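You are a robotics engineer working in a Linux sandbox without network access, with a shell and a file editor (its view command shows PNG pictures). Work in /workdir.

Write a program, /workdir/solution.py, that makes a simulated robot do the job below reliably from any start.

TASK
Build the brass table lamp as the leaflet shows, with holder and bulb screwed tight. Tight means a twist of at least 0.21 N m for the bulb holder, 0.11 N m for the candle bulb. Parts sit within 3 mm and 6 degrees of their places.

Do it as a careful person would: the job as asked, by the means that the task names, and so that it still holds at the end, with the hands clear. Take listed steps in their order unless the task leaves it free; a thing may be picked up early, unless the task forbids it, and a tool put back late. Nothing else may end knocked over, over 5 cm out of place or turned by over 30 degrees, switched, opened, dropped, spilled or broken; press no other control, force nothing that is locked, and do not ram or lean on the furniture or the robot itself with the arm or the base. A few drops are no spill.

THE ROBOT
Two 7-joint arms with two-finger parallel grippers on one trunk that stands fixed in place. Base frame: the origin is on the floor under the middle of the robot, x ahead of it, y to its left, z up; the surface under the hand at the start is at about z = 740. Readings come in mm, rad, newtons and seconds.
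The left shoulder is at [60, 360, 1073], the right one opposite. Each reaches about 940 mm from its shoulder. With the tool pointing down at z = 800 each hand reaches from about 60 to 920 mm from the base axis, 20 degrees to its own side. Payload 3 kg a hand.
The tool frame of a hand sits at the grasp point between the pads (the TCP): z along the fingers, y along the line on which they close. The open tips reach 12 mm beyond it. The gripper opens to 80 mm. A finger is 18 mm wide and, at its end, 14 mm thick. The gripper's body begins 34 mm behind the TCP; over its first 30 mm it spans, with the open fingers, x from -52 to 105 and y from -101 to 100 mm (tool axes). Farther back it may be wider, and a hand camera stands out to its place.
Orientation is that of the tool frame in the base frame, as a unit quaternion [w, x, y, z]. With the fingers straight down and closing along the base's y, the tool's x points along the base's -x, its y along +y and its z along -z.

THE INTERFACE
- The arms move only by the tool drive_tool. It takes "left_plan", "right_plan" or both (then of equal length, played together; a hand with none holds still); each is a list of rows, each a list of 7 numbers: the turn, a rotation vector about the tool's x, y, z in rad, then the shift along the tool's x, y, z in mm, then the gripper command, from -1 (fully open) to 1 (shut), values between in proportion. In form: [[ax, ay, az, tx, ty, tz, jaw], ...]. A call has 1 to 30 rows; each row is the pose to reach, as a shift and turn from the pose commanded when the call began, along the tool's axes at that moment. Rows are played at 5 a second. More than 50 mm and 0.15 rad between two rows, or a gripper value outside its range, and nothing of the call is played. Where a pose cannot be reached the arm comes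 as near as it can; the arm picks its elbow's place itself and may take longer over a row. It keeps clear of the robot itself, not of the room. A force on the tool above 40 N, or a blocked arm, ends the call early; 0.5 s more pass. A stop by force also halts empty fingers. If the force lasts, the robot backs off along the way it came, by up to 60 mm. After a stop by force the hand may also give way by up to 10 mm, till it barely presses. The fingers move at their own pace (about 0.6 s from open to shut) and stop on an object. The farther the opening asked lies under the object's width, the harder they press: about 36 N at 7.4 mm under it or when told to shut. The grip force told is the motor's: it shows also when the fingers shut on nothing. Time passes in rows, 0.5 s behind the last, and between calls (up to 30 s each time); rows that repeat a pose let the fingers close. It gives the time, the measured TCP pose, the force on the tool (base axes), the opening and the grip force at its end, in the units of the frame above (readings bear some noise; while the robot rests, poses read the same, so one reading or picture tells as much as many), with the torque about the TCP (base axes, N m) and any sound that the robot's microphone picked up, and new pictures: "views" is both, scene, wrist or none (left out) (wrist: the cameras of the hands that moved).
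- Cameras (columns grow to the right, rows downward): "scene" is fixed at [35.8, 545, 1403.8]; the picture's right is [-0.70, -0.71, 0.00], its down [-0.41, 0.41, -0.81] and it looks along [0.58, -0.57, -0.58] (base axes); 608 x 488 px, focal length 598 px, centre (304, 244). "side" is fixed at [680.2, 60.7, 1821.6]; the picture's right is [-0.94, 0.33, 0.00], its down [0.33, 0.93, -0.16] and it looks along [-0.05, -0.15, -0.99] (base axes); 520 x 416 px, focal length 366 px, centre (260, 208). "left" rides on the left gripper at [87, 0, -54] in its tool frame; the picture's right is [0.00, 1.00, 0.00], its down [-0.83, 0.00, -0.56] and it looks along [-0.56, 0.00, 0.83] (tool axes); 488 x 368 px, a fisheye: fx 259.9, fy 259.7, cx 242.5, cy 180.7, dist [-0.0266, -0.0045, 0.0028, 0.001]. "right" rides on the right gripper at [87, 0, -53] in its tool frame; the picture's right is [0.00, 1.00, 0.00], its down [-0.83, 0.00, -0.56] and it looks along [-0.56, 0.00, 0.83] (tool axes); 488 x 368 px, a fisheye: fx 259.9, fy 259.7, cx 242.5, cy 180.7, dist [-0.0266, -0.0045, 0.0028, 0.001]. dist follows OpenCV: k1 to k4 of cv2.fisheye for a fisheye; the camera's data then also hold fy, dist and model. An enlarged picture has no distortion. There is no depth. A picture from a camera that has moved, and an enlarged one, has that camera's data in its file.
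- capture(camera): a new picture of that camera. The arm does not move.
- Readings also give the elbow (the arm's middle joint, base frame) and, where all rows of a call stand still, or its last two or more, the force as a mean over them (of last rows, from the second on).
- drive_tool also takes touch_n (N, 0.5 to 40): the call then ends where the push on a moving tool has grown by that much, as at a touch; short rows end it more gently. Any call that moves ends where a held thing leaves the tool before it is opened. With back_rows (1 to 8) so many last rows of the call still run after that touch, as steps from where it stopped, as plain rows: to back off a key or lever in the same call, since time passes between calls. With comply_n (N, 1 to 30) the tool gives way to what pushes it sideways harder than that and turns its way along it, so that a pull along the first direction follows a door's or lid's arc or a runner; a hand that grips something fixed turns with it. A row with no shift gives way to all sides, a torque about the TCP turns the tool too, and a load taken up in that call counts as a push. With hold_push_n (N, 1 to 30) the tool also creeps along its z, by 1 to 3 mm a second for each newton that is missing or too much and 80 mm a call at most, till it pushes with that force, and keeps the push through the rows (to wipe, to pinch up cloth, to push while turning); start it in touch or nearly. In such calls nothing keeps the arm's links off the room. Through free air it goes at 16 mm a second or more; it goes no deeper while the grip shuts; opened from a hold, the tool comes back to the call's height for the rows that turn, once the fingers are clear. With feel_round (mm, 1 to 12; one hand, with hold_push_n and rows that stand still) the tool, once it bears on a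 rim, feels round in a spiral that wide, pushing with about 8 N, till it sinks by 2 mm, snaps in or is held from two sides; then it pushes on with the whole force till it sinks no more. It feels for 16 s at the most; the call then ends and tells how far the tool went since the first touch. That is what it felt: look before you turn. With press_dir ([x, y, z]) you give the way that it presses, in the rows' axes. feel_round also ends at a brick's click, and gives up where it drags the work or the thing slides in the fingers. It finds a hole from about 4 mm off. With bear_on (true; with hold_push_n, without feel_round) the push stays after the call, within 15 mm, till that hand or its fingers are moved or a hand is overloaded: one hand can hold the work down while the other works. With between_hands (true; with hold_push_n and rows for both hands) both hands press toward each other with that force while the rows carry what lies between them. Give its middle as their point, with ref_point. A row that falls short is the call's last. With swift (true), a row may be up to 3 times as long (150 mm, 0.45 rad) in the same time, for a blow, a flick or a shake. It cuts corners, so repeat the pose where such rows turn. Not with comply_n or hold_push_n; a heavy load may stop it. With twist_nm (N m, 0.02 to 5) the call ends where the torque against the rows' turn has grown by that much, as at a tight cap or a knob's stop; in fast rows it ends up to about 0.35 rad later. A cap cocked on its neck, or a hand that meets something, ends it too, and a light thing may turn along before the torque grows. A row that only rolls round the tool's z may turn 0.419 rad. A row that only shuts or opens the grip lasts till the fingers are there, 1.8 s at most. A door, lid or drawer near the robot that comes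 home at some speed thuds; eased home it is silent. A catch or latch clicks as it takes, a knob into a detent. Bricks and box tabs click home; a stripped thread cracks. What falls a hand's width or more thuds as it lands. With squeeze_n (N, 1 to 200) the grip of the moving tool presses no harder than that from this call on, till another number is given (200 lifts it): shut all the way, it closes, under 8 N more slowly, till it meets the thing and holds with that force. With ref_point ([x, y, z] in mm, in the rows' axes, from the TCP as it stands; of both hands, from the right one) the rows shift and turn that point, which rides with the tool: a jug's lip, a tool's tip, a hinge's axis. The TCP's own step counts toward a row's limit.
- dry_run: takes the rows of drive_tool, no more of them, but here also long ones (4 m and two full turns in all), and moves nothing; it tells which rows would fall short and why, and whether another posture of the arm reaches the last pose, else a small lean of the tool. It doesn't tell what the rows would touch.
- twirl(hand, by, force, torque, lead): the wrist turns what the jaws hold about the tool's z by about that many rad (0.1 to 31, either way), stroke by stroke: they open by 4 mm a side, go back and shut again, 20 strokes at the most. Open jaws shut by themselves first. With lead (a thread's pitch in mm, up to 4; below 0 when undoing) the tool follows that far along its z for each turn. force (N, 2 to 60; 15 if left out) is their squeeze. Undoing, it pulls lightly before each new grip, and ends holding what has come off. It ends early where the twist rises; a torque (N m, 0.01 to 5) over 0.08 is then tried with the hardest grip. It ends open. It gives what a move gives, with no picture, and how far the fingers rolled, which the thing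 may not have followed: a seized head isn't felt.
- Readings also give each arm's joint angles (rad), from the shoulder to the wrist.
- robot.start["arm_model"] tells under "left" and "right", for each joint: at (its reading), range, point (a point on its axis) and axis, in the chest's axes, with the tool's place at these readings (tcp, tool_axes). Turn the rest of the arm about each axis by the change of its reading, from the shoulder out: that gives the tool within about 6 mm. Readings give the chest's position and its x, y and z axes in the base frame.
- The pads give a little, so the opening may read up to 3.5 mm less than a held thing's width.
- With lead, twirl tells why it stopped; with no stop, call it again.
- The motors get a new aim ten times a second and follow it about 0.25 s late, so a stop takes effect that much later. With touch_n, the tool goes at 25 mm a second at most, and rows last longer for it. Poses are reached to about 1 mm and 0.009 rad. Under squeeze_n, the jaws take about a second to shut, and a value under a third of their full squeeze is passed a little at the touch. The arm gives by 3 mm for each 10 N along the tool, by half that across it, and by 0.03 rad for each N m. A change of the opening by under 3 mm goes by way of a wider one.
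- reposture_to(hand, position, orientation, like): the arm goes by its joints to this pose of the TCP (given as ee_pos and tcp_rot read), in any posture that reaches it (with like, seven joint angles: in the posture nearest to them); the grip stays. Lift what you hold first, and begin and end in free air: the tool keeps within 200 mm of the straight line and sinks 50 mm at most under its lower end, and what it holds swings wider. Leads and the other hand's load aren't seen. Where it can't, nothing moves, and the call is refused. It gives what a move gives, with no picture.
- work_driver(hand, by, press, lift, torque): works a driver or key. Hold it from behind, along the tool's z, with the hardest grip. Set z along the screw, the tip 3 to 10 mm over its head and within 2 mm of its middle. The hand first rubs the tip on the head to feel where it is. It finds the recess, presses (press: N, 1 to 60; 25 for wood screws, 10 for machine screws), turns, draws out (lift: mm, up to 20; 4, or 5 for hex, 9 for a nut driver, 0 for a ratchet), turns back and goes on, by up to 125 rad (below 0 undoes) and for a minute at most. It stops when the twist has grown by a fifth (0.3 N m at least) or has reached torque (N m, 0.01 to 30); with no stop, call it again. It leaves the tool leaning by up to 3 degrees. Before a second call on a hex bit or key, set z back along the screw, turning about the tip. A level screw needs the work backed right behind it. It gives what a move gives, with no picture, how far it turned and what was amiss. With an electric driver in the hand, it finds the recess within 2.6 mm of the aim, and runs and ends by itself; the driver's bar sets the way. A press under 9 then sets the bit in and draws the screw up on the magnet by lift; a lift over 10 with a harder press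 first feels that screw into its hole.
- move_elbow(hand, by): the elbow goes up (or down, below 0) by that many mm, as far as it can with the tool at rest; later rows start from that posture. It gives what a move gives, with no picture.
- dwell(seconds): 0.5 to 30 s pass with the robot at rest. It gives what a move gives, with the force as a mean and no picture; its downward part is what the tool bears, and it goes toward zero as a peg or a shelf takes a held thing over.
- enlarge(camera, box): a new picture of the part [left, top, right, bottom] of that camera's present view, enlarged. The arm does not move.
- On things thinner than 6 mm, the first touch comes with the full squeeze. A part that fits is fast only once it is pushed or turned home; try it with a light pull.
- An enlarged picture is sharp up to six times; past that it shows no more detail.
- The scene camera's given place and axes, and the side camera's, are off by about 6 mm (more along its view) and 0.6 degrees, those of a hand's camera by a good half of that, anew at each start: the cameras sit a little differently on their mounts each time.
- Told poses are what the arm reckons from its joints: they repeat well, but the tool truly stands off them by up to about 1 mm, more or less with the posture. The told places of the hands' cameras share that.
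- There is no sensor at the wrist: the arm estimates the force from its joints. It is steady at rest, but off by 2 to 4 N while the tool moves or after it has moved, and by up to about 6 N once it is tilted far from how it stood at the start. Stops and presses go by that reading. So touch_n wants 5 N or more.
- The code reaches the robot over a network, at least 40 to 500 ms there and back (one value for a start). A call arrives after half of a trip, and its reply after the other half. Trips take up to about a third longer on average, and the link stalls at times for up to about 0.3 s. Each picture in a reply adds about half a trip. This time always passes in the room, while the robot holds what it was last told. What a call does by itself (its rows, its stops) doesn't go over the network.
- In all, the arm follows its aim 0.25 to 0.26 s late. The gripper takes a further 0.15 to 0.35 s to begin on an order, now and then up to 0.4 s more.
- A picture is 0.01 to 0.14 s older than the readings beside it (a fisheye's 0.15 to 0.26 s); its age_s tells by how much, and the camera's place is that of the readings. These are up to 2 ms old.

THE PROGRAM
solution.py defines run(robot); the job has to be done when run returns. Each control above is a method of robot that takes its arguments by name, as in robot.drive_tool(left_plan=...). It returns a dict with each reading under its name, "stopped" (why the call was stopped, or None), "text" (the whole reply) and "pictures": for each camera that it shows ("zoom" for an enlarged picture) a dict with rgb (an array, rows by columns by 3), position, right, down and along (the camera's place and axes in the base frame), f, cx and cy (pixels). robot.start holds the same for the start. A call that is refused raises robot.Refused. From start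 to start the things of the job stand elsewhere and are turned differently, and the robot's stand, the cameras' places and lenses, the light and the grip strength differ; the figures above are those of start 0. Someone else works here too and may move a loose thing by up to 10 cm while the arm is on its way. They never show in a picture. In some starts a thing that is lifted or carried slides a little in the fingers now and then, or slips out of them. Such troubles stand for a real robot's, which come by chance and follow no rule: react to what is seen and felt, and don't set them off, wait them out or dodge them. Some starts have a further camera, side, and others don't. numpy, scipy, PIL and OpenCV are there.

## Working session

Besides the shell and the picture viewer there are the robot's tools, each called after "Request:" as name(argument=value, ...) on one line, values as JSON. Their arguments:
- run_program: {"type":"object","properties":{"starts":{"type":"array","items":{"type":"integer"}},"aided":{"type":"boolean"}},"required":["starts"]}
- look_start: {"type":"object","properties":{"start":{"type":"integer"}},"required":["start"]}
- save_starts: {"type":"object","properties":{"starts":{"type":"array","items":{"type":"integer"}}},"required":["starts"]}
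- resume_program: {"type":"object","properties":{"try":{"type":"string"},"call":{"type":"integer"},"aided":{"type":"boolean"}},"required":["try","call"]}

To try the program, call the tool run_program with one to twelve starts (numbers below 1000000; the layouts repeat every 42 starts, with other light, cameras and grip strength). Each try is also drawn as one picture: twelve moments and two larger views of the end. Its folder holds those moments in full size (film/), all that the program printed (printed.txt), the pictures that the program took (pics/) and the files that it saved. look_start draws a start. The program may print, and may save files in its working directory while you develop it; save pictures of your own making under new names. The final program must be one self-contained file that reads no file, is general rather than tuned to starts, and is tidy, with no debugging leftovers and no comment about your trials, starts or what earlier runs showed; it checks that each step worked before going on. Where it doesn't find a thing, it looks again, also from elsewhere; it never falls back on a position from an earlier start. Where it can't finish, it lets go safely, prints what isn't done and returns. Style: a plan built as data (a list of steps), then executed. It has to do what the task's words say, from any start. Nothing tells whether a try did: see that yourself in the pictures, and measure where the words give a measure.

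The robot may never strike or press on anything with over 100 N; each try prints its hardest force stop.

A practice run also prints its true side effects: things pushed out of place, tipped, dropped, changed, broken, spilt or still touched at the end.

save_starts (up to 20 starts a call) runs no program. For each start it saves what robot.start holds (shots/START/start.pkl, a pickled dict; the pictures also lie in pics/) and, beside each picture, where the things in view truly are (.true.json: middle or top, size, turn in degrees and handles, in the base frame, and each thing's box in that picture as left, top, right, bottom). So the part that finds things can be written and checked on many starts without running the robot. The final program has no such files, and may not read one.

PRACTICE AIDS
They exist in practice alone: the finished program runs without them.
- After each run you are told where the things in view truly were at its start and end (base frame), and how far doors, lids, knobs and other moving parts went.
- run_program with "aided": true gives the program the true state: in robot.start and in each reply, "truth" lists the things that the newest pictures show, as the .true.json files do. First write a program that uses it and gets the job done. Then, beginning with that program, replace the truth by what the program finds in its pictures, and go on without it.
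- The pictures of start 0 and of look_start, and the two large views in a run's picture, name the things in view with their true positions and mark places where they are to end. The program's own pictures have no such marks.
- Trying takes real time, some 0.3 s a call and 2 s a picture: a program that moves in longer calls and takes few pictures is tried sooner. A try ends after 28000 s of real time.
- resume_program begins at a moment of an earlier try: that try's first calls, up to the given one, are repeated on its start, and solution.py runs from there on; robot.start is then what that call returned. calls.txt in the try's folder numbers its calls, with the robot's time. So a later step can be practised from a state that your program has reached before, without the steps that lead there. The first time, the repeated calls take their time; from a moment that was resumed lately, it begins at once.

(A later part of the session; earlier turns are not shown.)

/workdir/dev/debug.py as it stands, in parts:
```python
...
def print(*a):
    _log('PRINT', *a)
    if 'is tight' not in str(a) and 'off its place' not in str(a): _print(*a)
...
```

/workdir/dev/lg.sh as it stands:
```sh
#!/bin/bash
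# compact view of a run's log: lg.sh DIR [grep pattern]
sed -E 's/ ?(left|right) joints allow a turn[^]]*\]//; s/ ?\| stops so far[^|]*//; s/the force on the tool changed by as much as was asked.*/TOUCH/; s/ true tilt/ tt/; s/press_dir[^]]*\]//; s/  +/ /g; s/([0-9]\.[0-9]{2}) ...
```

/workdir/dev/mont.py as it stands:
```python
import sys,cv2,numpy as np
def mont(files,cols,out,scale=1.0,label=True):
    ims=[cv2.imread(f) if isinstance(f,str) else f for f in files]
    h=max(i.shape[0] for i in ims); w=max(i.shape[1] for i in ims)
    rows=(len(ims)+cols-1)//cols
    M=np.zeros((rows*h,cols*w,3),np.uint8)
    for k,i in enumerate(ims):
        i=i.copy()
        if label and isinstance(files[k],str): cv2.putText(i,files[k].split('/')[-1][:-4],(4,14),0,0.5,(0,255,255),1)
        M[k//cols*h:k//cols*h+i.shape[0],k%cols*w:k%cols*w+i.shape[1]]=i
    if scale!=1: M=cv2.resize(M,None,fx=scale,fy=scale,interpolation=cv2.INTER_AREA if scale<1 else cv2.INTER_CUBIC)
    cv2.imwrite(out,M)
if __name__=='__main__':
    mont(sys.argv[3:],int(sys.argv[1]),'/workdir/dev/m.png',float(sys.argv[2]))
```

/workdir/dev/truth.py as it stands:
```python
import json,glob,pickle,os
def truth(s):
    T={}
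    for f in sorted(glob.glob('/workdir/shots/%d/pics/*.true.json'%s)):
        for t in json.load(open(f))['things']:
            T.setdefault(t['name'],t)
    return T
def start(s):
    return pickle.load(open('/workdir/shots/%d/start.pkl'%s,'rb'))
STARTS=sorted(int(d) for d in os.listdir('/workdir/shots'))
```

```bash
cd /workdir; dev/lg.sh runs/020_start16 '.' 230 | tail -60; echo ======; dev/lg.sh runs/020_start19 'PRINT|short|held' 230 | grep -v sunk | tail -20
```

```text
 188 355.6 dry left hand would fall short: row 2, 3 (row 2: joint 6, 7 at its end (1 is at the shoulder); short by 18.0 mm and 0.36 ra
 189 355.6 dry left hand would fall short: row 2 (row 2: joint 6, 7 at its end (1 is at the shoulder); short by 46.0 mm and 0.80 rad; 
 190 355.6 dry left hand would fall short: row 2, 3 (row 2: joint 6, 7 at its end (1 is at the shoulder); short by 23.0 mm and 0.59 ra
 191 355.6 dry left hand would fall short: row 2, 3 (row 2: joint 6, 7 at its end (1 is at the shoulder); short by 48.0 mm and 0.64 ra
 192 355.6 dry left hand would fall short: row 2, 3 (row 2: joint 6, 7 at its end (1 is at the shoulder); short by 8.0 mm and 0.47 rad
 193 355.6 dry left hand would fall short: row 2, 3 (row 2: joint 6, 7 at its end (1 is at the shoulder); short by 45.0 mm and 0.52 ra
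 194 355.6 dry left hand would fall short: row 2, 3 (row 2: joint 6, 7 at its end (1 is at the shoulder); short by 10.0 mm and 0.27 ra
 195 355.6 dry left hand would fall short: row 2, 3 (row 2: joint 6, 7 at its end (1 is at the shoulder); short by 30.0 mm and 0.40 ra
 196 355.6 dry left hand would fall short: row 1, 2 (row 1: joint 6, 7 at its end (1 is at the shoulder); short by 15.0 mm and 0.14 rad
 197 355.6 dry left hand would fall short: row 2, 3 (row 2: joint 6, 7 at its end (1 is at the shoulder); short by 49.0 mm and 0.73 ra
 198 355.6 dry left hand would fall short: row 2, 3 (row 2: joint 6, 7 at its end (1 is at the shoulder); short by 25.0 mm and 0.69 ra
 199 355.6 dry left hand would fall short: row 2 (row 2: joint 6, 7 at its end (1 is at the shoulder); short by 78.0 mm and 0.92 rad; 
 200 355.6 dry left hand would fall short: row 2, 3 (row 2: joint 6, 7 at its end (1 is at the shoulder); short by 33.0 mm and 0.52 ra
 201 355.6 dry left hand would fall short: row 2, 3 (row 2: joint 6, 7 at its end (1 is at the shoulder); short by 12.0 mm and 0.40 ra
 202 355.6 dry left hand would fall short: row 2, 3 (row 2: joint 6, 7 at its end (1 is at the shoulder); short by 53.0 mm and 0.90 ra
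 203 355.6 dry left hand would fall short: row 2, 3 (row 2: joint 6, 7 at its end (1 is at the shoulder); short by 36.0 mm and 0.64 ra
 203 355.6 survey
 204 372.4 drive_tool {} [408.1, 294.5, 934.5] F [-0.4, 2.0, -0.7] gap 50.0 left hand out of reach, approached as far as the arm can: row 4 (row 4: joint 5, 6 at its end (1 is at the shoulder); short by 22.0 mm and 0.07 rad)
 204 372.4 PRINT Slide the bead on: the left arm did not get through.
 204 372.4 back_off
 205 373.5 drive_tool {} [408.7, 295.8, 940.1] F [-0.3, 1.0, 0.2] gap 50.0 left hand out of reach, approached as far as the arm can: row 1 (row 1: joint 5, 6 at its end (1 is at the shoulder); short by 9.0 mm and 0.01 rad)
 205 373.5 survey
 206 374.9 drive_tool {} [410.1, 295.8, 941.0] F [0.0, 2.4, -1.4] gap 50.0 left hand out of reach, approached as far as the arm can: row 2 (row 2: joint 5, 6 at its end (1 is at the shoulder); short by 23.0 mm and 0.08 rad)
 206 374.9 PRINT Slide the bead on: the left arm did not get through.
 206 374.9 back_off
 207 376.0 drive_tool {} [410.0, 295.8, 941.0] F [-0.2, 2.3, -1.0] gap 50.0 left hand out of reach, approached as far as the arm can: row 1 (row 1: joint 5, 6 at its end (1 is at the shoulder); short by 14.0 mm and 0.0 rad)
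 207 376.0 survey
 208 377.4 drive_tool {} [410.5, 296.7, 942.0] F [0.1, 1.9, -0.7] gap 50.0 left hand out of reach, approached as far as the arm can: row 2 (row 2: joint 5, 6 at its end (1 is at the shoulder); short by 22.0 mm and 0.08 rad)
 208 377.4 PRINT Slide the bead on: the left arm did not get through.
 208 377.4 back_off
 209 378.5 drive_tool {} [410.9, 296.9, 944.5] F [0.0, 2.3, -0.6] gap 50.0 left hand out of reach, approached as far as the arm can: row 1 (row 1: joint 5, 6 at its end (1 is at the shoulder); short by 13.0 mm and 0.0 rad)
 209 378.5 survey
 210 379.9 drive_tool {} [411.4, 297.6, 944.5] F [0.6, 2.0, -1.0] gap 50.0 left hand out of reach, approached as far as the arm can: row 2 (row 2: joint 5, 6 at its end (1 is at the shoulder); short by 23.0 mm and 0.07 rad)
 210 379.9 PRINT Slide the bead on: the left arm did not get through.
 210 379.9 back_off
 211 381.0 drive_tool {} [411.0, 297.4, 946.7] F [1.6, 2.7, -0.2] gap 50.0 left hand out of reach, approached as far as the arm can: row 1 (row 1: joint 5, 6 at its end (1 is at the shoulder); short by 13.0 mm and 0.0 rad)
 211 381.0 survey
 212 382.4 drive_tool {} [411.8, 298.5, 946.5] F [1.1, 2.0, -0.1] gap 50.0 left hand out of reach, approached as far as the arm can: row 2 (row 2: joint 5, 6 at its end (1 is at the shoulder); short by 22.0 mm and 0.08 rad)
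 212 382.4 PRINT Slide the bead on: the left arm did not get through.
 212 382.4 back_off
 213 383.5 drive_tool {} [411.7, 298.4, 948.6] F [1.0, 1.8, 0.5] gap 50.0 left hand out of reach, approached as far as the arm can: row 1 (row 1: joint 5, 6 at its end (1 is at the shoulder); short by 13.0 mm and 0.0 rad)
 213 383.5 survey
 214 384.9 drive_tool {} [412.0, 299.3, 948.3] F [1.3, 1.2, 0.1] gap 50.0 left hand out of reach, approached as far as the arm can: row 2 (row 2: joint 5, 6 at its end (1 is at the shoulder); short by 22.0 mm and 0.08 rad)
 214 384.9 PRINT Slide the bead on: the left arm did not get through.
 214 384.9 back_off
 215 386.0 drive_tool {} [412.0, 299.6, 951.4] F [0.9, 3.1, 0.4] gap 50.0 left hand out of reach, approached as far as the arm can: row 1 (row 1: joint 5, 6 at its end (1 is at the shoulder); short by 13.0 mm and 0.0 rad)
 215 386.0 survey
 216 387.3 drive_tool {} [412.7, 300.3, 951.3] F [1.0, 2.0, 1.2] gap 50.0 left hand out of reach, approached as far as the arm can: row 2 (row 2: joint 5, 6 at its end (1 is at the shoulder); short by 22.0 mm and 0.08 rad)
 216 387.3 PRINT Slide the bead on: the left arm did not get through.
 216 387.3 back_off
 217 388.5 drive_tool {} [412.4, 300.3, 953.1] F [-0.5, 1.5, 0.0] gap 50.0 left hand out of reach, approached as far as the arm can: row 1 (row 1: joint 5, 6 at its end (1 is at the shoulder); short by 13.0 mm and 0.0 rad)
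 218 389.8 drive_tool {} [411.9, 303.2, 954.2] F [0.9, 1.9, -0.4] gap 50.0 left hand out of reach, approached as far as the arm can: row 2 (row 2: joint 5, 6 at its end (1 is at the shoulder); short by 32.0 mm and 0.07 rad)
 218 389.8 back_off
 219 391.0 drive_tool {} [411.5, 303.1, 956.6] F [0.7, 2.0, -0.3] gap 50.0 left hand out of reach, approached as far as the arm can: row 1 (row 1: joint 5, 6 at its end (1 is at the shoulder); short by 13.0 mm and 0.0 rad)
 220 392.3 drive_tool {} [410.5, 305.2, 958.0] F [0.5, 2.0, 0.4] gap 50.0 left hand out of reach, approached as far as the arm can: row 2 (row 2: joint 5, 6 at its end (1 is at the shoulder); short by 31.0 mm and 0.07 rad)
 220 392.3 back_off
 221 393.5 drive_tool {} [410.4, 305.1, 960.0] F [0.8, 1.9, 0.1] gap 50.0 left hand out of reach, approached as far as the arm can: row 1 (row 1: joint 5, 6 at its end (1 is at the shoulder); short by 13.0 mm and 0.0 rad)
 222 394.8 drive_tool {} [410.2, 306.5, 960.8] F [0.9, 2.1, -1.7] gap 50.0 left hand out of reach, approached as far as the arm can: row 2 (row 2: joint 5, 6 at its end (1 is at the shoulder); short by 38.0 mm and 0.07 rad)
 222 394.8 PRINT Not done: Slide the bead on; Slide the sleeve on; Slide the cup on, open side up; Screw the bulb holder tight; Screw the bulb tight; Stand the chimney in the cup; Set the shade on the chimney; Take the hands away.
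 222 394.8 end cpu 53
======
 357 774.9 PRINT The bulb holder is tight at 0.63 N m.
 371 795.1 pick 0.5s right [558.7 -29.1 781.1] yaw 80 lean 0 held [0. 0. 6.] [0. 0.] open 47 gaps [ 5. 19.1 20. ]
 388 830.7 fit_held 0.2s score 0.49 bulb at [576.3 106.8 986.9] tilt 0.6 | err [ 0.3 -0.2 -0.1] tt 1
 388 830.7 held [ 0. -0. 6.] axis deg [0.6 0.4] gap 31.5 j [-90. -56. 109. 84. 53. 78. -64.]
 426 974.6 PRINT The bulb is tight at 0.42 N m.
 441 998.1 pick 2.0s left [708.7 110.2 840.4] yaw -50 lean 0 held [ 0. 0. 45.] [0. 0.] open 64 gaps [ 7. 20. 20.]
 459 1038.5 fit_held 0.2s score 0.66 chimney at [ 576.6 106.9 1062.7] tilt 0.5 | err [ 0.6 -0.1 -0.3] tt 0
 459 1038.5 held [-0.2 0.1 45. ] axis deg [ 0.2 -0.1] gap 49.5 j [-17. 4. 44. 109. -3. 68. -52.]
 487 1084.4 pick 1.4s right [ 811.8 -217. 835.8] yaw 112 lean 6 held [ 0. 0. 42.] [0. 0.] open 30 gaps [ 4.3 20. 20. ]
 500 1111.5 drive_tool {} [811.7, -217.0, 1084.7] F [-0.3, 0.3, -0.4] gap 15.9 right hand out of reach, approached as far as the arm can: row 9 (row 9: joint 1 at its end (1 is at the shoulder); short by 16.0 mm and 0.0 rad)
 500 1111.5 PRINT Set the shade on the chimney: drive_tool was refused: row 1 steps farther than a row can; nothing moved.
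 503 1114.0 drive_tool {} [810.9, -216.7, 1089.1] F [-0.9, 0.8, 1.0] gap 15.9 right hand out of reach, approached as far as the arm can: row 1 (row 1: joint 1 at its end (1 is at the shoulder); short by 16.0 mm and 0.0 rad)
 503 1114.0 PRINT Set the shade on the chimney: the right arm did not get through.
 506 1115.9 drive_tool {} [809.3, -217.1, 1092.2] F [-1.3, -0.5, -0.1] gap 15.9 right hand out of reach, approached as far as the arm can: row 1 (row 1: joint 1 at its end (1 is at the shoulder); short by 17.0 mm and 0.0 rad)
 506 1115.9 PRINT Set the shade on the chimney: the right arm did not get through.
 509 1117.7 drive_tool {} [808.2, -216.4, 1094.7] F [0.0, 1.1, 0.6] gap 15.9 right hand out of reach, approached as far as the arm can: row 1 (row 1: joint 1 at its end (1 is at the shoulder); short by 17.0 mm and 0.0 rad)
 509 1117.7 PRINT Set the shade on the chimney: the right arm did not get through.
 515 1127.2 fit_held 0.3s score 0.55 shade at [ 576.6 108.8 1071.1] tilt 0.2 | err [-0.4 -0.2 0.1] tt 0
 515 1127.2 held [-0.3 0. 42. ] axis deg [-0.2 -0.3] gap 15.9 j [-100. -38. 124. 74. 31. 83. -54.]
 531 1159.6 PRINT The lamp is built.
```

```bash
cd /workdir; for s in 2 5 6 11 12 13 15 16 18 19 22 36; do echo "== $s: $(grep -c ' dry ' runs/020_start$s/log.txt) dry fails"; grep ' dry ' runs/020_start$s/log.txt | sed -E 's/.*\(row [0-9]+: ([^;]*);.*/\1/' | sort | uniq -c | sort -rn | head -4; done; grep -h "held \[" runs/020_start*/log.txt | grep ' j ' | sed -E 's/.* j //' | head -120 | tr -d '[].' | awk '{printf "%s %s %s | ", $1,$2,$3} NR%9==0{print ""}'
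```

```text
== 2: 0 dry fails
== 5: 0 dry fails
== 6: 49 dry fails
     49 the arm would meet the robot's body
== 11: 0 dry fails
== 12: 0 dry fails
== 13: 0 dry fails
== 15: 0 dry fails
== 16: 32 dry fails
     24 joint 6, 7 at its end (1 is at the shoulder)
      4 joint 5, 6 at its end (1 is at the shoulder)
      2 joint 5, 6, 7 at its end (1 is at the shoulder)
      2 joint 3, 6 at its end (1 is at the shoulder)
== 18: 0 dry fails
== 19: 0 dry fails
== 22: 1 dry fails
      1 joint 3, 7 at its end (1 is at the shoulder)
== 36: 0 dry fails
-86 -65 98 | -22 45 62 | -31 45 69 | -11 35 46 | -10 34 44 | -8 34 43 | -94 -55 109 | -102 -48 120 | -102 -48 110 | 
-102 -49 107 | 41 -6 8 | 25 -9 23 | 16 -5 33 | -10 -8 59 | -35 -4 87 | -34 -10 86 | -18 -13 70 | -62 40 122 | 
-63 25 122 | 36 -7 7 | 57 -10 -14 | 41 -6 2 | 61 -6 -18 | -59 -23 110 | 37 -8 6 | -30 40 90 | -10 -5 31 | 
-52 16 110 | -34 36 73 | -34 31 72 | -10 32 49 | 2 34 43 | 1 37 43 | -100 -42 128 | -10 27 44 | -26 37 64 | 
-15 23 50 | 31 38 26 | 4 11 29 | -43 30 69 | -36 27 67 | -12 18 40 | 2 16 25 | -93 -54 118 | -39 21 63 | 
-90 -56 109 | -17 4 44 | -100 -38 124 | -2 42 40 | -25 71 65 | 12 37 22 | -104 -49 122 | 16 36 16 | -113 -43 142 | 
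-144 -70 137 | -104 -72 94 | 18 30 15 | -114 -50 114 | -20 46 59 | -19 43 58 | -111 -42 128 | -109 -45 124 | 5 50 43 | 
-102 -53 112 | 5 48 46 | 44 33 6 | 23 29 15 | -33 58 80 | -36 31 76 | -21 43 70 | -21 44 71 | -85 -23 119 | 
-77 -22 110 | -70 -33 98 | -73 -78 91 | -65 -46 80 | -36 26 66 | -21 -92 112 | -92 -36 115 | -89 -66 115 | -90 -63 116 | 
-92 -39 115 | -90 -56 111 | -90 -55 112 | -87 -64 101 | 
```

```bash
cd /workdir; dev/lg.sh runs/020_start16 '.' 260 | awk '/do Slide the bead/{f=1} f' | grep -v " dry " | head -24; echo; dev/lg.sh runs/020_start6 '.' 230 | awk '/do Slide the column/{f=1} /do Slide the bead/{f=0} f' | awk '/ dry /{n++; if(n>3) next} 1' | head -70
```

```text
 153 312.5 do Slide the bead on
 153 312.5 confirm bead 
 166 332.8 identify 6.2s score 0.60 bead at [368.3 268.3 756.2] tilt 94.5 | err [ 0.3 0.3 -0.8] tt 94
 166 332.8 recheck 
 166 332.8 grasp bead 
 167 332.8 pick 3.6s left [365.8 267.9 761.6] yaw 8 lean 25 held [0. 0. 6.] [53.8 0. ] open 50 gaps [4. 6.8 7.2]
 170 353.1 drive_tool {} [375.5, 271.5, 829.4] F [-0.4, 1.2, -0.6] gap 50.0 left hand out of reach, approached as far as the arm can: row 2 (row 2: joint 3, 4 at its end (1 is at the shoulder); short by 4.0 mm and 0.05 rad)
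 170 353.1 PRINT Slide the bead on: the left arm did not get through.
 170 353.1 back_off
 171 355.6 confirm bead 
 203 355.6 survey
 204 372.4 drive_tool {} [408.1, 294.5, 934.5] F [-0.4, 2.0, -0.7] gap 50.0 left hand out of reach, approached as far as the arm can: row 4 (row 4: joint 5, 6 at its end (1 is at the shoulder); short by 22.0 mm and 0.07 rad)
 204 372.4 PRINT Slide the bead on: the left arm did not get through.
 204 372.4 back_off
 205 373.5 drive_tool {} [408.7, 295.8, 940.1] F [-0.3, 1.0, 0.2] gap 50.0 left hand out of reach, approached as far as the arm can: row 1 (row 1: joint 5, 6 at its end (1 is at the shoulder); short by 9.0 mm and 0.01 rad)
 205 373.5 survey
 206 374.9 drive_tool {} [410.1, 295.8, 941.0] F [0.0, 2.4, -1.4] gap 50.0 left hand out of reach, approached as far as the arm can: row 2 (row 2: joint 5, 6 at its end (1 is at the shoulder); short by 23.0 mm and 0.08 rad)
 206 374.9 PRINT Slide the bead on: the left arm did not get through.
 206 374.9 back_off
 207 376.0 drive_tool {} [410.0, 295.8, 941.0] F [-0.2, 2.3, -1.0] gap 50.0 left hand out of reach, approached as far as the arm can: row 1 (row 1: joint 5, 6 at its end (1 is at the shoulder); short by 14.0 mm and 0.0 rad)
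 207 376.0 survey
 208 377.4 drive_tool {} [410.5, 296.7, 942.0] F [0.1, 1.9, -0.7] gap 50.0 left hand out of reach, approached as far as the arm can: row 2 (row 2: joint 5, 6 at its end (1 is at the shoulder); short by 22.0 mm and 0.08 rad)
 208 377.4 PRINT Slide the bead on: the left arm did not get through.
 208 377.4 back_off

 247 405.3 do Slide the column on, narrow end up
 247 405.3 confirm column 
 259 420.9 identify 2.6s score 0.81 column at [539.3 414.1 752.9] tilt 92.1 | err [ 0.3 0.1 -0.1] tt 92
 259 420.9 recheck 
 259 420.9 grasp column 
 260 420.9 pick 3.3s left [544.5 434.8 760.6] yaw -104 lean 22 held [-16.9 0. 15.2] [53.8 0. ] open 41 gaps [ 5.9 7. 20. ]
 263 432.3 fit_pose 0.1s score 0.72 column at [539. 414.6 752.9] tilt 92.1 | err [-0. 0.6 -0.1] tt 92
 264 434.1 sink 
 265 436.4 sunk [544.8 435.8 760.4] short -0.2 F [ 0.6 -1.4 -0.2]
 273 446.6 measure_foot left 
 277 453.8 fit_pose 0.2s score 0.54 foot at [585.3 60.7 820.5] tilt 0.0 | err [-0.7 0.7 -0.5] tt 0
 279 463.2 measure_grip left
 280 463.2 fit_held 0.3s score 0.79 column at [585.4 61. 948.6] tilt 3.8 | err [-0.6 0. 0.6] tt 4
 280 463.2 held [-17. -0.3 15.2] axis deg [52.3 -0.6] gap 24.5 j [-89. -66. 115. 86. -7. 88. -69.]
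 282 467.1 sink 
 284 474.1 drive_tool {'touch_n': 6} [584.7, 54.2, 841.6] F [0.7, -0.3, 3.0] gap 24.1 stopped in row 5 (left hand): TOUCH
 284 474.1 sunk [584.7 54.2 841.6] short 8.9 F [ 0.7 -0.3 3. ]
 285 481.9 drive_tool {'hold_push_n': 7, 'feel_round': 4, '} [584.0, 54.1, 841.4] F [1.7, -0.8, 1.6] gap 24.1 the left tool went since the first touch: [-0.5, 0.4, -0.2] | stopped in row 3 (left hand): it sank and bears again, or 
 285 481.9 sink 
 286 483.1 drive_tool {'touch_n': 6} [584.0, 54.1, 841.4] F [1.0, -2.3, 2.6] gap 24.1 stopped in row 2 (left hand): TOUCH
 286 483.1 sunk [584. 54.1 841.4] short 8.7 F [ 1. -2.3 2.6]
 286 483.1 PRINT Slide the column on, narrow end up: the column does not go down into place.
 286 483.1 back_off
 288 485.0 measure_foot left 
 292 494.8 fit_pose 0.1s score 0.55 foot at [585. 60.4 820.5] tilt 0.0 | err [-1. 0.4 -0.5] tt 0
 294 504.2 measure_grip left
 295 504.2 fit_held 0.2s score 0.73 column at [585.1 61. 945.4] tilt 0.5 | err [0.1 0. 1.4] tt 0
 295 504.2 held [-20.4 -0.1 16.9] axis deg [52.3 -1. ] gap 24.1 j [-90. -63. 116. 87. -7. 87. -69.]
 296 506.4 sink 
 298 513.6 drive_tool {'touch_n': 6} [584.7, 52.7, 841.7] F [2.7, -1.2, 2.8] gap 24.1 stopped in row 6 (left hand): TOUCH
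 298 513.6 sunk [584.7 52.7 841.7] short 5.2 F [ 2.7 -1.2 2.8]
 298 513.6 let_go left
 300 516.9 inspect Slide the column on, narrow end up
 306 526.5 fit_pose 0.3s score 0.60 foot at [585.5 60.4 820.5] tilt 0.0 | err [-0.5 0.4 -0.5] tt 0
 306 526.5 fit_pose 0.1s score 0.60 foot at [585.5 60.4 820.5] tilt 0.0 | err [-0.5 0.4 -0.5] tt 0
 306 526.5 fit_mounted 0.1s score 0.65 column at [585.7 59.2 812.9] tilt 0.1 | err [-0.3 0.2 -1.1] tt 0
```

```bash
cd /workdir; dev/lg.sh runs/020_start36 '.' 230 | awk '/do Stand the chimney/{f=1} /do Set the shade/{f=0} f' | head -60; cat dev/t33.py; cat dev/sim.py; cat dev/fake.py
```

```text
 436 907.7 do Stand the chimney in the cup
 436 907.7 confirm chimney 
 448 922.6 identify 2.8s score 0.63 chimney at [848.3 -91.4 763.5] tilt 90.1 | err [ 0.3 -0.4 -0.5] tt 90
 448 922.6 recheck 
 448 922.6 grasp chimney 
 449 922.6 pick 3.3s right [ 843.2 -134.7 772.3] yaw 86 lean 14 held [-41.4 0. 16.3] [56.4 0. ] open 64 gaps [6.6 7. 7.2]
 452 934.5 fit_pose 0.1s score 0.38 chimney at [848.6 -89.9 763.5] tilt 90.1 | err [ 0.6 1.1 -0.5] tt 90
 453 936.1 sink 
 454 937.4 drive_tool {'touch_n': 6} [843.4, -133.4, 789.2] F [0.6, -0.7, 0.9] gap 64.3 stopped in row 3 (right hand): TOUCH
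 454 937.4 sunk [ 843.4 -133.4 789.2] short 16.9 F [ 0.6 -0.7 0.9]
 454 937.4 PRINT Stand the chimney in the cup: the fingers met something beside the chimney.
 454 937.4 back_off
 455 939.7 confirm chimney 
 467 953.2 identify 2.8s score 0.63 chimney at [848.3 -91.4 763.6] tilt 90.1 | err [ 0.3 -0.4 -0.4] tt 90
 467 953.2 recheck 
 467 953.2 match_outline 0.2s score 0.07 leaflet at [975.6 -61.1 872.5] tilt 0.0 | err [ 5.6 2.9 -0.5] tt 0
 467 953.2 sightings 0.1s score 0.62 leaflet at [1254. -118. 872.5] tilt 0.0 | err [284. -54. -0.5] tt 0
 467 953.2 grasp chimney 
 468 953.2 pick 1.9s right [ 843.1 -134.6 772.4] yaw 86 lean 14 held [-41.4 0. 16.3] [56.4 0. ] open 64 gaps [6.8 7. 7.4]
 471 964.9 fit_pose 0.1s score 0.41 chimney at [848.3 -90.2 763.5] tilt 90.1 | err [ 0.3 0.8 -0.5] tt 90
 472 966.5 sink 
 473 968.1 drive_tool {'touch_n': 6} [844.0, -132.8, 784.4] F [0.7, 0.9, 0.4] gap 64.3 stopped in row 5 (right hand): TOUCH
 473 968.1 sunk [ 844. -132.8 784.4] short 12.0 F [0.7 0.9 0.4]
 473 968.1 PRINT Stand the chimney in the cup: the fingers met something beside the chimney.
 473 968.1 back_off
 474 970.4 confirm chimney 
 486 984.0 identify 3.2s score 0.65 chimney at [848.2 -91.4 763.5] tilt 90.0 | err [ 0.2 -0.4 -0.5] tt 90
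 486 984.0 recheck 
 486 984.0 match_outline 0.2s score 0.08 leaflet at [975.6 -61.1 872.5] tilt 0.0 | err [ 4.6 2.9 -0.5] tt 0
 486 984.0 sightings 0.1s score 0.64 leaflet at [1296. -106. 872.5] tilt 0.0 | err [325. -42. -0.5] tt 0
 486 984.0 grasp chimney 
 487 984.0 pick 1.9s right [ 843.1 -134.6 772.2] yaw 86 lean 14 held [-41.4 0. 16.3] [56.4 0. ] open 64 gaps [6.6 7. 7.3]
 490 996.1 fit_pose 0.1s score 0.38 chimney at [848.6 -90. 763.5] tilt 90.0 | err [ 0.6 1. -0.5] tt 90
 491 997.7 sink 
 492 999.3 drive_tool {'touch_n': 6} [843.3, -133.7, 782.5] F [0.3, -0.2, 1.4] gap 64.3 stopped in row 5 (right hand): TOUCH
 492 999.3 sunk [ 843.3 -133.7 782.5] short 10.3 F [ 0.3 -0.2 1.4]
 492 999.3 PRINT Stand the chimney in the cup: the fingers met something beside the chimney.
 492 999.3 back_off
 493 1001.6 confirm chimney 
 505 1015.1 identify 2.4s score 0.64 chimney at [848.4 -91.5 763.5] tilt 90.1 | err [ 0.4 -0.5 -0.5] tt 90
 505 1015.1 recheck 
 505 1015.1 match_outline 0.2s score 0.09 leaflet at [975.6 -61.1 872.5] tilt 0.0 | err [ 2.6 2.9 -0.5] tt 0
 505 1015.1 sightings 0.1s score 0.65 leaflet at [1296. -106. 872.5] tilt 0.0 | err [323. -42. -0.5] tt 0
 505 1015.1 grasp chimney 
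 506 1015.1 pick 1.8s right [ 843.2 -134.8 772.2] yaw 86 lean 14 held [-41.4 0. 16.3] [56.4 0. ] open 64 gaps [6.6 7. 7.2]
 509 1026.2 fit_pose 0.1s score 0.44 chimney at [848.6 -90.2 763.5] tilt 90.1 | err [ 0.6 0.8 -0.5] tt 90
 510 1027.8 sink 
 511 1029.9 sunk [ 843.4 -133. 772.4] short 0.2 F [-1. 0.3 1.7]
 515 1035.2 measure_foot right 
 518 1039.4 fit_pose 0.2s score 0.56 foot at [512.4 -36.1 820.5] tilt 0.0 | err [-0.6 -1.1 -0.5] tt 0
 520 1047.9 measure_grip right
 521 1047.9 fit_held 0.2s score 0.56 chimney at [ 511.3 -36.5 1062.1] tilt 0.2 | err [ 0.3 -0.5 -0.9] tt 180
 521 1047.9 held [-41.1 0.1 16.3] axis deg [56.4 -0.3] gap 48.6 j [-73. -78. 91. 89. -1. 98. -87.]
 523 1051.1 sink 
 525 1057.5 sunk [510.9 -27.5 989.5] short 1.2 F [-1.3 -3.7 3.8]
 525 1057.5 let_go right
 527 1061.2 inspect Stand the chimney in the cup
 533 1070.9 fit_pose 0.3s score 0.60 foot at [512.7 -36.3 820.5] tilt 0.0 | err [-0.3 -1.3 -0.5] tt 0
 533 1070.9 fit_pose 0.1s score 0.61 foot at [512.7 -36.2 819.8] tilt 0.0 | err [-0.3 -1.2 -1.2] tt 0
 533 1070.9 fit_mounted 0.1s score 0.52 chimney at [512.3 -35.7 947.3] tilt 0.2 | err [ 0.3 0.3 -0.7] tt 180
from sim import *
R=Robot(16); w=W(R); h=w.hands[0]
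def rep(p):
    last,wrist,elbow=h.limb(p); hinge=unit(np.cross(Z,wrist-h.shoulder))
    print(p.p,p.axis,'span %.0f'%np.linalg.norm(wrist-h.shoulder),'bend %.2f'%(p.axis@np.cross(hinge,unit(wrist-elbow))),'side %.2f'%(p.axis@hinge),'strain %.2f'%h.strain(p))
ax=unit(np.array([368.3,268.3,756.2])-[365.8,267.9,761.6])
for z in (762,830,900): rep(Pose(np.array([365.8,267.9,z]),pointing(8,ax)))
for x in (280,310,340,380,420):
  for z in (760,900): rep(Pose(np.array([x,300.,z]),pointing(0)))
print(np.degrees(start(0)['left_joint angles']),np.degrees(start(5)['left_joint angles']),np.degrees(start(5)['right_joint angles']))
# crude stand-in for the robot: plays rows exactly, for offline planner checks
from fake import *
import sys
class Refused(Exception): pass
class Robot:
    Refused=Refused
    def __init__(s,st):
        s.start=start(st); s.r={k:v for k,v in s.start.items()}; s.t=0; s.width={'left':0,'right':0}
    def pose(s,h): return Pose(np.array(s.r[h+'_ee_pos'],float),Rotation.from_quat(np.roll(s.r[h+'_tcp_rot'],-1)).as_matrix())
    def drive_tool(s,left_plan=None,right_plan=None,**k):
        h,rows=('left',left_plan) if left_plan else ('right',right_plan); P=s.pose(h); last=Pose(np.zeros(3),np.eye(3))
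        assert 1<=len(rows)<=30
        for row in rows:
            Q=Pose(np.array(row[3:6]),turn(row[:3])); d=last.inverse()*Q
            assert np.linalg.norm(d.p)<48 and np.linalg.norm(rotvec(d.R))<0.145,(np.linalg.norm(d.p),np.linalg.norm(rotvec(d.R))); last=Q
        Q=P*last; s.r[h+'_ee_pos']=Q.p; s.r[h+'_tcp_rot']=np.roll(Rotation.from_matrix(Q.R).as_quat(),1); s.t+=.2*len(rows)+.7
        s.r[h+'_finger_gap']=s.w if row[6]==1 else 40*(1-row[6]); s.r['stopped']=None; s.r['text']=''; return dict(s.r)
    def dry_run(s,left_plan=None,right_plan=None): assert len(left_plan or right_plan)<=30; return {'text':'every row is in reach'}
LEAF={0:(934,98,-95),4:(897,-49,-89),5:(1028,201,-90),9:(941,-35,-99),22:(952,49,-79),31:(926,5,-89),36:(969,-64,-88),37:(1007,-87,-90),41:(1007,140,-90)}
def world(st):
    T=truth(st); 
    if 'leaflet' not in T and st in LEAF: T['leaflet']=dict(centre=[*LEAF[st][:2],873],yaw=LEAF[st][2])
    return {th:true_pose(th,T[n]) for th,n in NAMES.items() if n in T}

_shut=Hand.shut
def shut(s,grip,f): s.link.robot.w=grip.width; _shut(s,grip,f)
Hand.shut=shut
Hand.twirl=lambda s,*a:(setattr(s,'grip',None),True)[1]
Hand.tighten=lambda s,g,*a:(s.open(g.opening),1)[1]
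Hand.close_view=lambda s,*a:None
OUT=[]
_cp=choose_pick
def choose_pick(hands,part,pose,goal,ob,*a):
    t0=time.time(); r=_cp(hands,part,pose,goal,ob,*a); dt=time.time()-t0; ts='/%.0fs'%dt if dt>6 else ''
    if not r: OUT.append('-'+ts); return r
    hand,grip,tool=r; g=np.sort(ob.gaps(hand,tool,grip.opening))
    OUT.append(part.name[-6:]+('/l%.0f'%angle(tool.axis,-Z) if angle(tool.axis,-Z)>1 else '')+('/f%.0f'%angle(grip.held.axis,-Z) if angle(grip.held.axis,-Z)>1 else '')+('/g%.0f'%g[0] if g[0]<3 else '')+ts+('/base' if grip.width==48 else ''))
    return r
import dv; dv.choose_pick=choose_pick; dv.print=lambda *a:None
class W(Workshop):
    def locate(s,part):
        h=s.nearest_hand(s.poses[part].p); n=len(list(s.look_round(h,part,(-85,0,85))))
        if n<3: OUT.append('(%d views)'%n)
    def measure_grip(s,hand): pass
    def aim(s,hand,part): return np.zeros(3)
    def note_foot(s,views,hand=None): pass
    def put_down(s,hand):
        part=hand.grip.part; Workshop.put_down(s,hand); p=s.poses[part]; t=angle(p.axis,Z); sh=part.shape
        OUT.append('down(%.0f,%.0f,t%.0f,h%.0f,l%.0f)'%(*p.p[:2],t,p.p[2]-sh.depth(p.axis)-TABLE,angle(hand.pose.axis,-Z)))
        s.poses[part]=sh.resting(Z if t<sh.tipping_tilt else tilted(sh.lying_tilts[0],np.degrees(np.arctan2(p.axis[1],p.axis[0]))),s.middle(part),TABLE)
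    def inspect(s,step):
        r=s.poses[step.part].p[2]-TABLE-step.seat
        if r>12 and step.part not in (COLLAR,): OUT.append('rise%.0f'%r)
        s.poses[step.part]=s.seat(step)
        n=len(list(s.look_round(s.busy_hand(),step.part,(-45,45),s.poses[FOOT].p+.6*(step.seat+step.part.shape.height)*Z)))
        if n<2: OUT.append('(insp %d)'%n)
        return True
if __name__=='__main__':
  mode=sys.argv[1]
  for st in map(int,sys.argv[2:]):
    R=Robot(st); w=W(R); w.poses=world(st); OUT.clear(); t0=time.time(); rng=np.random.default_rng(st)
    w.bounds=(np.array([290,-600]),np.array([1100,600]))
    for step in PLAN[1:-1]:
        try:
            part=step.part; sh=part.shape
            if mode!='as' and not (mode=='lie' and part in (COLLAR,CUP)) and not (mode=='flat' and part not in (COLLAR,CUP)):
                ob=Obstacles({k:v for k,v in w.poses.items() if k is not part}); pl=free_places(part,ob,w.bounds,w.poses[part].p)
                w.poses[part]=sh.resting(-Z if mode in ('flip','flat') and part not in (BULB,SHADE,CHIMNEY) else tilted(sh.lying_tilts[0],rng.uniform(0,360)),pl[rng.integers(len(pl))][1],TABLE)
            step.action(w,step)
        except Trouble as e:
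            OUT.append('TROUBLE(%s)'%e)
            for h in w.hands: h.grip=None; h.move(h.pose.shifted(150*Z))
            w.poses[part]=w.seat(step); w.accept(step)
    print(st,' '.join(OUT),'sim %.0f cpu %.0f'%(R.t,time.time()-t0),flush=True)
# offline check of the planner on the true layouts (no pictures, no dry_run)
from dv import *
NAMES={FOOT:'lamp foot',COLLAR:'lamp collar',COLUMN:'fluted column',BEAD:'china bead',SLEEVE:'wooden sleeve',CUP:'brass cup',HOLDER:'bulb holder',BULB:'candle bulb',CHIMNEY:'glass chimney',SHADE:'pleated shade',LEAFLET:'leaflet',PARTS_BOARD:'parts board',PEG_BOARD:'peg board'}
def true_pose(th,t):
    c=np.array(t['centre'],float)
    if isinstance(th.shape,Sheet):
        R=turn(Z*np.radians(t['yaw']+90)); return Pose(np.r_[(c-R@th.shape.middle)[:2],TABLE],R)
    if th is FOOT: return Pose.along([*c[:2],TABLE],Z)
    a=turn(heading(t['yaw'])*np.radians(t['tilt']))@Z if t['tilt']>45 else Z
    if t['tilt']>45: return th.shape.resting(a,c,TABLE if c[2]-th.shape.radius<745 else TABLE+10)
    return Pose.along(c-a*th.shape.height/2+(3*Z if t['tilt'] else 0),a)
```

```bash
cd /workdir/dev; export OMP_NUM_THREADS=1; cat dv.py; python3 t33.py; python3 - <<'E'
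from truth import *
import numpy as np
rows=[]
for s in range(42):
    T=truth(s)
    for n,t in T.items():
        if n in('leaflet','parts board','peg board') or 'centre' not in t: continue
        c=np.array(t['centre']); d=min(np.hypot(c[0]-60,c[1]-360),np.hypot(c[0]-60,c[1]+360))
        rows.append((d,s,n,c.tolist(),t.get('tilt')))
rows.sort()
for r in rows[:14]+rows[-6:]: print('%.0f'%r[0],*r[1:])
E
```

```text
# dev helpers: load the program's source and saved views
import glob,json,sys,os,time
sys.path.insert(0,'/workdir/dev')
exec(''.join(open(f).read() for f in sorted(glob.glob('/workdir/dev/src/*.py'))))
from truth import truth,start
from mont import mont
np.set_printoptions(precision=2,suppress=True,linewidth=170)
def _q(q): return Rotation.from_quat([q[1],q[2],q[3],q[0]]).as_matrix()
import functools
@functools.cache
def told_mount(st,h):
    S=start(st); d=S['pictures'][h]
    return Pose(np.array(S[h+'_ee_pos']),_q(S[h+'_tcp_rot'])).inverse()*Pose(np.array(d['position']),Rotation.from_matrix(np.array([d['right'],d['down'],d['along']]).T).as_matrix())
def loadview(path,hand=None,mount=None):
    d=json.load(open(path+'.json')); d['rgb']=cv2.imread(path+'.png')[:,:,::-1].copy(); s=d['state']
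    if hand is None: hand=min(('left','right'),key=lambda h:abs(np.linalg.norm(np.array(s[h+'_ee_pos'])-d['position'])-102))
    tool=Pose(np.array(s[hand+'_ee_pos']),_q(s[hand+'_tcp_rot']))
    cam=Pose(np.array(d['position']),Rotation.from_matrix(np.array([d['right'],d['down'],d['along']]).T).as_matrix())
    told=told_mount(int(path.split('_start')[1].split('/')[0]),hand)
    v=View(d,Camera(told) if mount is None else mount[hand],tool,s[hand+'_finger_gap']); v.hand=hand; v.state=s
    return v
def draw(view,items,k=1,box=None):
    im=cv2.resize(view.rgb[:,:,::-1],None,fx=k,fy=k,interpolation=cv2.INTER_CUBIC)
    for shape,pose in items:
        p,t=shape.edges(pose.inward(view.camera.p)); p=pose.outward(p); uv=view.project(p); ok=view.sees(p,uv)
        for q,o in zip(uv,ok):
            if abs(q).max()<1e4: cv2.circle(im,(int((q[0]*k-.5)*16),int((q[1]*k-.5)*16)),14,(0,0,255) if o else (255,128,0),-1,cv2.LINE_AA,4)
    return im
import pickle
def mounts(s):
    M=pickle.load(open('/workdir/dev/mounts.pkl','rb')); return {h:Camera(Pose(*M[s,h]) if (s,h) in M else told_mount(s,h)) for h in('left','right')}
def crop(view,im,shape,pose,k=1,size=400,pad=1.25):
    uv=view.project(pose.outward(shape.corners))*k; c=(uv.max(0)+uv.min(0))/2; w=(uv.max(0)-uv.min(0)).max()*pad
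    A=np.array([[size/w,0,size/2-c[0]*size/w],[0,size/w,size/2-c[1]*size/w]]); return cv2.warpAffine(im,A,(size,size),flags=cv2.INTER_CUBIC)

def robust(match, reach):
    return np.sqrt(match.weights / (1 + (match.misses / (0.6 * reach)) ** 2))
SURV={int(d.split('start')[1]):d for d in sorted(glob.glob('/workdir/runs/01[34]_start*'))}
def survey_views(s,pre='s'):
    M=mounts(s); vs=[loadview('%s/%s%d_%s'%(SURV[s],pre,i,h),h,M) for i in range(4) for h in('left','right')]
    for h in M: M[h].grey=table_grey([v for v in vs if v.hand==h])
    return vs
[365.8 267.9 762. ] [ 0.42  0.07 -0.91] span 221 bend -0.51 side 0.20 strain 1.51
[365.8 267.9 830. ] [ 0.42  0.07 -0.91] span 182 bend -0.25 side 0.20 strain inf
[365.8 267.9 900. ] [ 0.42  0.07 -0.91] span 163 bend 0.15 side 0.20 strain inf
[280. 300. 760.] [ 0.  0. -1.] span 176 bend -0.04 side 0.00 strain inf
[280. 300. 900.] [ 0.  0. -1.] span 144 bend 0.77 side 0.00 strain inf
[310. 300. 760.] [ 0.  0. -1.] span 200 bend 0.03 side 0.00 strain inf
[310. 300. 900.] [ 0.  0. -1.] span 173 bend 0.72 side 0.00 strain inf
[340. 300. 760.] [ 0.  0. -1.] span 225 bend 0.10 side 0.00 strain 0.05
[340. 300. 900.] [ 0.  0. -1.] span 201 bend 0.69 side 0.00 strain inf
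[380. 300. 760.] [ 0.  0. -1.] span 260 bend 0.18 side 0.00 strain 0.05
[380. 300. 900.] [ 0.  0. -1.] span 240 bend 0.67 side 0.00 strain 0.05
[420. 300. 760.] [ 0.  0. -1.] span 297 bend 0.25 side 0.00 strain 0.04
[420. 300. 900.] [ 0.  0. -1.] span 279 bend 0.67 side 0.00 strain 0.04
[ 16.1   -8.88   5.21 132.01   0.97  56.78  20.68] [  2.92 -16.27   1.38 141.58   0.52  54.72   3.9 ] [ 15.41   8.31   5.61 113.1   -0.97  58.61  21.49]
262 28 brass cup [316.0, -305.0, 747.0] 0
275 7 bulb holder [333.0, -326.0, 760.0] 0
282 14 glass chimney [342.0, -348.0, 796.0] 0
311 9 glass chimney [355.0, -263.0, 796.0] 0
312 4 bulb holder [347.0, -238.0, 760.0] 0
314 31 bulb holder [369.0, -305.0, 760.0] 0
319 8 fluted column [371.0, 287.0, 768.0] 0
321 16 china bead [368.0, 268.0, 757.0] 94
323 29 lamp collar [344.0, 206.0, 751.0] 0
324 10 bulb holder [382.0, -321.0, 760.0] 0
327 29 brass cup [387.0, -376.0, 747.0] 0
328 16 brass cup [334.0, -180.0, 747.0] 0
339 28 bulb holder [353.0, -189.0, 760.0] 0
351 15 china bead [411.0, 346.0, 753.0] 0
829 12 bulb holder [815.0, -18.0, 760.0] 0
833 36 glass chimney [848.0, -91.0, 764.0] 90
837 39 glass chimney [836.0, 45.0, 796.0] 0
847 24 fluted column [847.0, -48.0, 768.0] 0
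859 41 glass chimney [854.0, 32.0, 796.0] 0
864 5 fluted column [892.0, 128.0, 768.0] 0
```

```bash
cd /workdir; for s in 5 6 11 13; do echo "== $s"; dev/lg.sh runs/020_start$s '.' 215 | awk '/do Slide the collar/{f=1} /do Slide the column/{f=0} f' | grep -E "pick|drive_tool|PRINT|held \[|fit_held|sunk" | head -24; done
```

```text
== 5
 83 145.5 pick 1.0s left [791.8 155.5 768.8] yaw -140 lean 0 held [ 0. 0. 18.] [0. 0.] open 41 gaps [ 5.2 13.9 16.3]
 88 157.7 sunk [791.7 155.6 769.1] short 0.3 F [-0.6 -0.3 -1.3]
 97 168.5 fit_held 0.2s score 0.71 collar at [561.8 104.7 931.7] tilt 0.6 | err [-0.2 0.7 -0.3] tt 0
 97 168.5 held [-0. -0.1 18. ] axis deg [ 0.4 -0.3] gap 25.2 j [-36. 26. 66. 122. -31. 51. -32.]
 101 174.1 drive_tool {'touch_n': 6} [562.4, 104.8, 929.0] F [-0.5, -1.3, -1.2] gap 25.2 stopped in row 3 (left hand): TOUCH
 101 174.1 sunk [562.4 104.8 929. ] short 59.0 F [-0.5 -1.3 -1.2]
 102 184.7 drive_tool {'hold_push_n': 7, 'feel_round': 4, '} [560.9, 103.9, 866.8] F [1.5, 0.4, 0.4] gap 25.2 the left tool went since the first touch: [-1.5, -0.4, 0.0] | stopped in row 3 (left hand): it sank and b
 103 186.0 drive_tool {'touch_n': 6} [561.4, 103.2, 871.0] F [4.9, 1.4, -2.7] gap 7.5 stopped in row 3 (left hand): TOUCH
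 103 186.0 PRINT Slide the collar onto the rod: the collar is not in the fingers.
 127 221.0 PRINT Slide the collar onto the rod: the foot is not where it was.
 151 261.6 PRINT Slide the collar onto the rod: the foot is not where it was.
 175 303.1 PRINT Slide the collar onto the rod: the foot is not where it was.
 199 344.1 PRINT Slide the collar onto the rod: the foot is not where it was.
 223 383.7 PRINT Slide the collar onto the rod: the foot is not where it was.
 247 424.6 PRINT Slide the collar onto the rod: the foot is not where it was.
 271 464.4 PRINT Slide the collar onto the rod: the foot is not where it was.
 272 469.9 PRINT Not done: Slide the collar onto the rod; Slide the column on, narrow end up; Slide the bead on; Slide the sleeve on; Slide the cup on, open side up; Screw the bulb holder tight; Screw the bulb tight
== 6
 83 161.2 pick 1.4s left [371.5 9. 768.7] yaw -90 lean 0 held [ 0. 0. 18.] [0. 0.] open 41 gaps [ 5.2 16.7 19.4]
 88 177.2 sunk [370.5 8.9 768.2] short -0.5 F [2.2 0.2 1.1]
 94 184.8 drive_tool {} [372.9, 9.1, 908.8] F [1.2, -3.0, -0.4] gap 0.0 heard: thud | stopped in row 7 (left hand): the held thing left the tool; the commanded pose is now the measured one
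 94 184.8 PRINT Slide the collar onto the rod: the collar is not in the fingers.
 142 275.1 pick 1.6s left [294.7 25.4 762.5] yaw -164 lean 55 held [-4.7 0. 4.3] [-53.8 0. ] open 62 gaps [ 5.1 7.2 20. ]
 147 294.4 sunk [295. 25.9 762. ] short -0.5 F [ 0.4 -2.4 0.5]
 203 324.0 fit_held 0.2s score 0.64 collar at [342.4 -0.4 817.2] tilt 36.9 | err [-0.6 -0.4 0.2] tt 38
 203 324.0 held [-6.5 -0.4 5.4] axis deg [-55.1 0.4] gap 44.3 j [-21. -92. 112. 145. 99. 43. 17.]
 205 327.9 sunk [331.7 -0.3 776.1] short 0.6 F [-0.3 -1.3 -1.4]
 223 364.8 pick 1.2s left [316.3 -2.3 768.1] yaw -100 lean 0 held [ 0. 0. 18.] [0. 0.] open 41 gaps [ 5.2 16.1 20. ]
 228 375.1 sunk [315.2 -2.2 767.9] short -0.2 F [ 3.8 -0.5 0.5]
 237 387.5 fit_held 0.2s score 0.71 collar at [584.7 61. 932.2] tilt 0.4 | err [-0.3 0. 0.2] tt 0
 237 387.5 held [ 0.3 -0.4 18. ] axis deg [0.4 0.2] gap 25.6 j [-92. -36. 115. 112. 39. 58. -75.]
 239 393.7 sunk [585.8 59.5 869.6] short -0.4 F [ 1.4 -0.7 -1.2]
== 11
 83 153.5 pick 0.9s left [721.5 238.3 768.4] yaw -30 lean 0 held [ 0. 0. 18.] [0. 0.] open 41 gaps [ 5.2 16.4 20. ]
 88 169.0 sunk [722. 237.9 768.7] short 0.3 F [0.6 0.3 1. ]
 101 190.7 drive_tool {} [533.6, 178.2, 1065.9] F [-0.1, -0.5, -0.4] gap 0.0 heard: thud | stopped in row 10 (left hand): the held thing left the tool; the commanded pose is now the measured one
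 101 190.7 PRINT Slide the collar onto the rod: the collar is not in the fingers.
 125 230.1 PRINT Slide the collar onto the rod: the foot is not where it was.
 170 308.3 pick 0.7s left [603.2 193.1 778.5] yaw -60 lean 0 held [ 0. 0. 18.] [0. 0.] open 41 gaps [ 5.2 16.5 20. ]
 175 323.2 sunk [602.8 192.8 778.9] short 0.4 F [0.6 1.3 2.3]
 181 329.6 drive_tool {} [601.6, 193.2, 857.2] F [-0.1, 0.0, 1.4] gap 0.0 stopped in row 4 (left hand): the held thing left the tool; the commanded pose is now the measured one
 181 329.6 PRINT Slide the collar onto the rod: the collar is not in the fingers.
 228 410.6 pick 0.6s left [603.6 193.3 778.7] yaw -60 lean 0 held [ 0. 0. 18.] [0. 0.] open 41 gaps [ 5.2 16.7 20. ]
 233 425.7 sunk [602.9 192.8 778.5] short -0.2 F [0.1 1.9 1.5]
 236 430.1 PRINT Slide the collar onto the rod: the collar is not in the fingers.
 237 431.0 drive_tool {} [603.6, 194.0, 803.7] F [0.4, 1.4, 1.0] gap 0.0 stopped in row 1 (left hand): the held thing left the tool; the commanded pose is now the measured one
 268 478.2 pick 0.8s left [603.8 194.4 778.6] yaw -60 lean 0 held [ 0. 0. 18.] [0. 0.] open 41 gaps [ 5.2 16.6 20. ]
 273 494.0 sunk [603.1 194.4 778. ] short -0.6 F [0.3 0.9 0.4]
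 279 502.4 drive_tool {} [603.9, 194.3, 805.0] F [0.0, 2.6, 0.7] gap 0.0 stopped in row 5 (left hand): the held thing left the tool; the commanded pose is now the measured one
 279 502.4 PRINT Slide the collar onto the rod: the collar is not in the fingers.
 311 551.6 pick 0.6s left [603.9 194.6 778.8] yaw -60 lean 0 held [ 0. 0. 18.] [0. 0.] open 41 gaps [ 5.2 16.8 20. ]
 316 566.4 sunk [603.9 194.3 778. ] short -0.8 F [-0.3 2. 0.8]
 327 579.5 fit_held 0.3s score 0.70 collar at [591.7 -7.1 932. ] tilt 0.3 | err [-0.3 -0.1 -0. ] tt 0
 327 579.5 held [ 0.4 -0.2 18. ] axis deg [ 0.3 -0.1] gap 27.0 j [-86. -65. 98. 99. 66. 79. -81.]
 333 589.8 drive_tool {'touch_n': 6} [592.7, -6.9, 888.8] F [0.5, -0.5, 1.6] gap 7.4 stopped in row 12 (left hand): TOUCH
 333 589.8 PRINT Slide the collar onto the rod: the collar is not in the fingers.
 357 627.4 PRINT Slide the collar onto the rod: the foot is not where it was.
== 13
 83 145.4 pick 0.7s left [372.6 172.3 768.5] yaw -80 lean 0 held [ 0. 0. 18.] [0. 0.] open 41 gaps [ 5.2 16.5 20. ]
 88 158.6 sunk [372.7 172.9 768.2] short -0.3 F [-0.7 -2. 0.8]
 96 167.7 drive_tool {} [371.2, 172.4, 915.3] F [-0.1, -0.1, 0.4] gap 9.6 heard: thud | stopped in row 6 (left hand): the held thing left the tool; the commanded pose is now the measured one
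 96 167.7 PRINT Slide the collar onto the rod: the collar is not in the fingers.
 143 242.8 pick 0.7s left [371.7 172.1 768.6] yaw -80 lean 0 held [ 0. 0. 18.] [0. 0.] open 41 gaps [ 5.2 16.6 20. ]
 148 256.8 sunk [372. 172.2 768.5] short -0.1 F [-0.4 -0.5 0.5]
 157 266.8 fit_held 0.2s score 0.70 collar at [358.7 23.1 932.6] tilt 0.1 | err [-0.3 0.1 -0.4] tt 0
 157 266.8 held [ 0.1 0.1 18. ] axis deg [0.2 0.1] gap 27.3 j [ 41. -6. 8. 145. 1. 41. -52.]
 159 272.4 sunk [358.5 22.7 869.8] short -0.2 F [-0.2 -1.2 -1. ]
```

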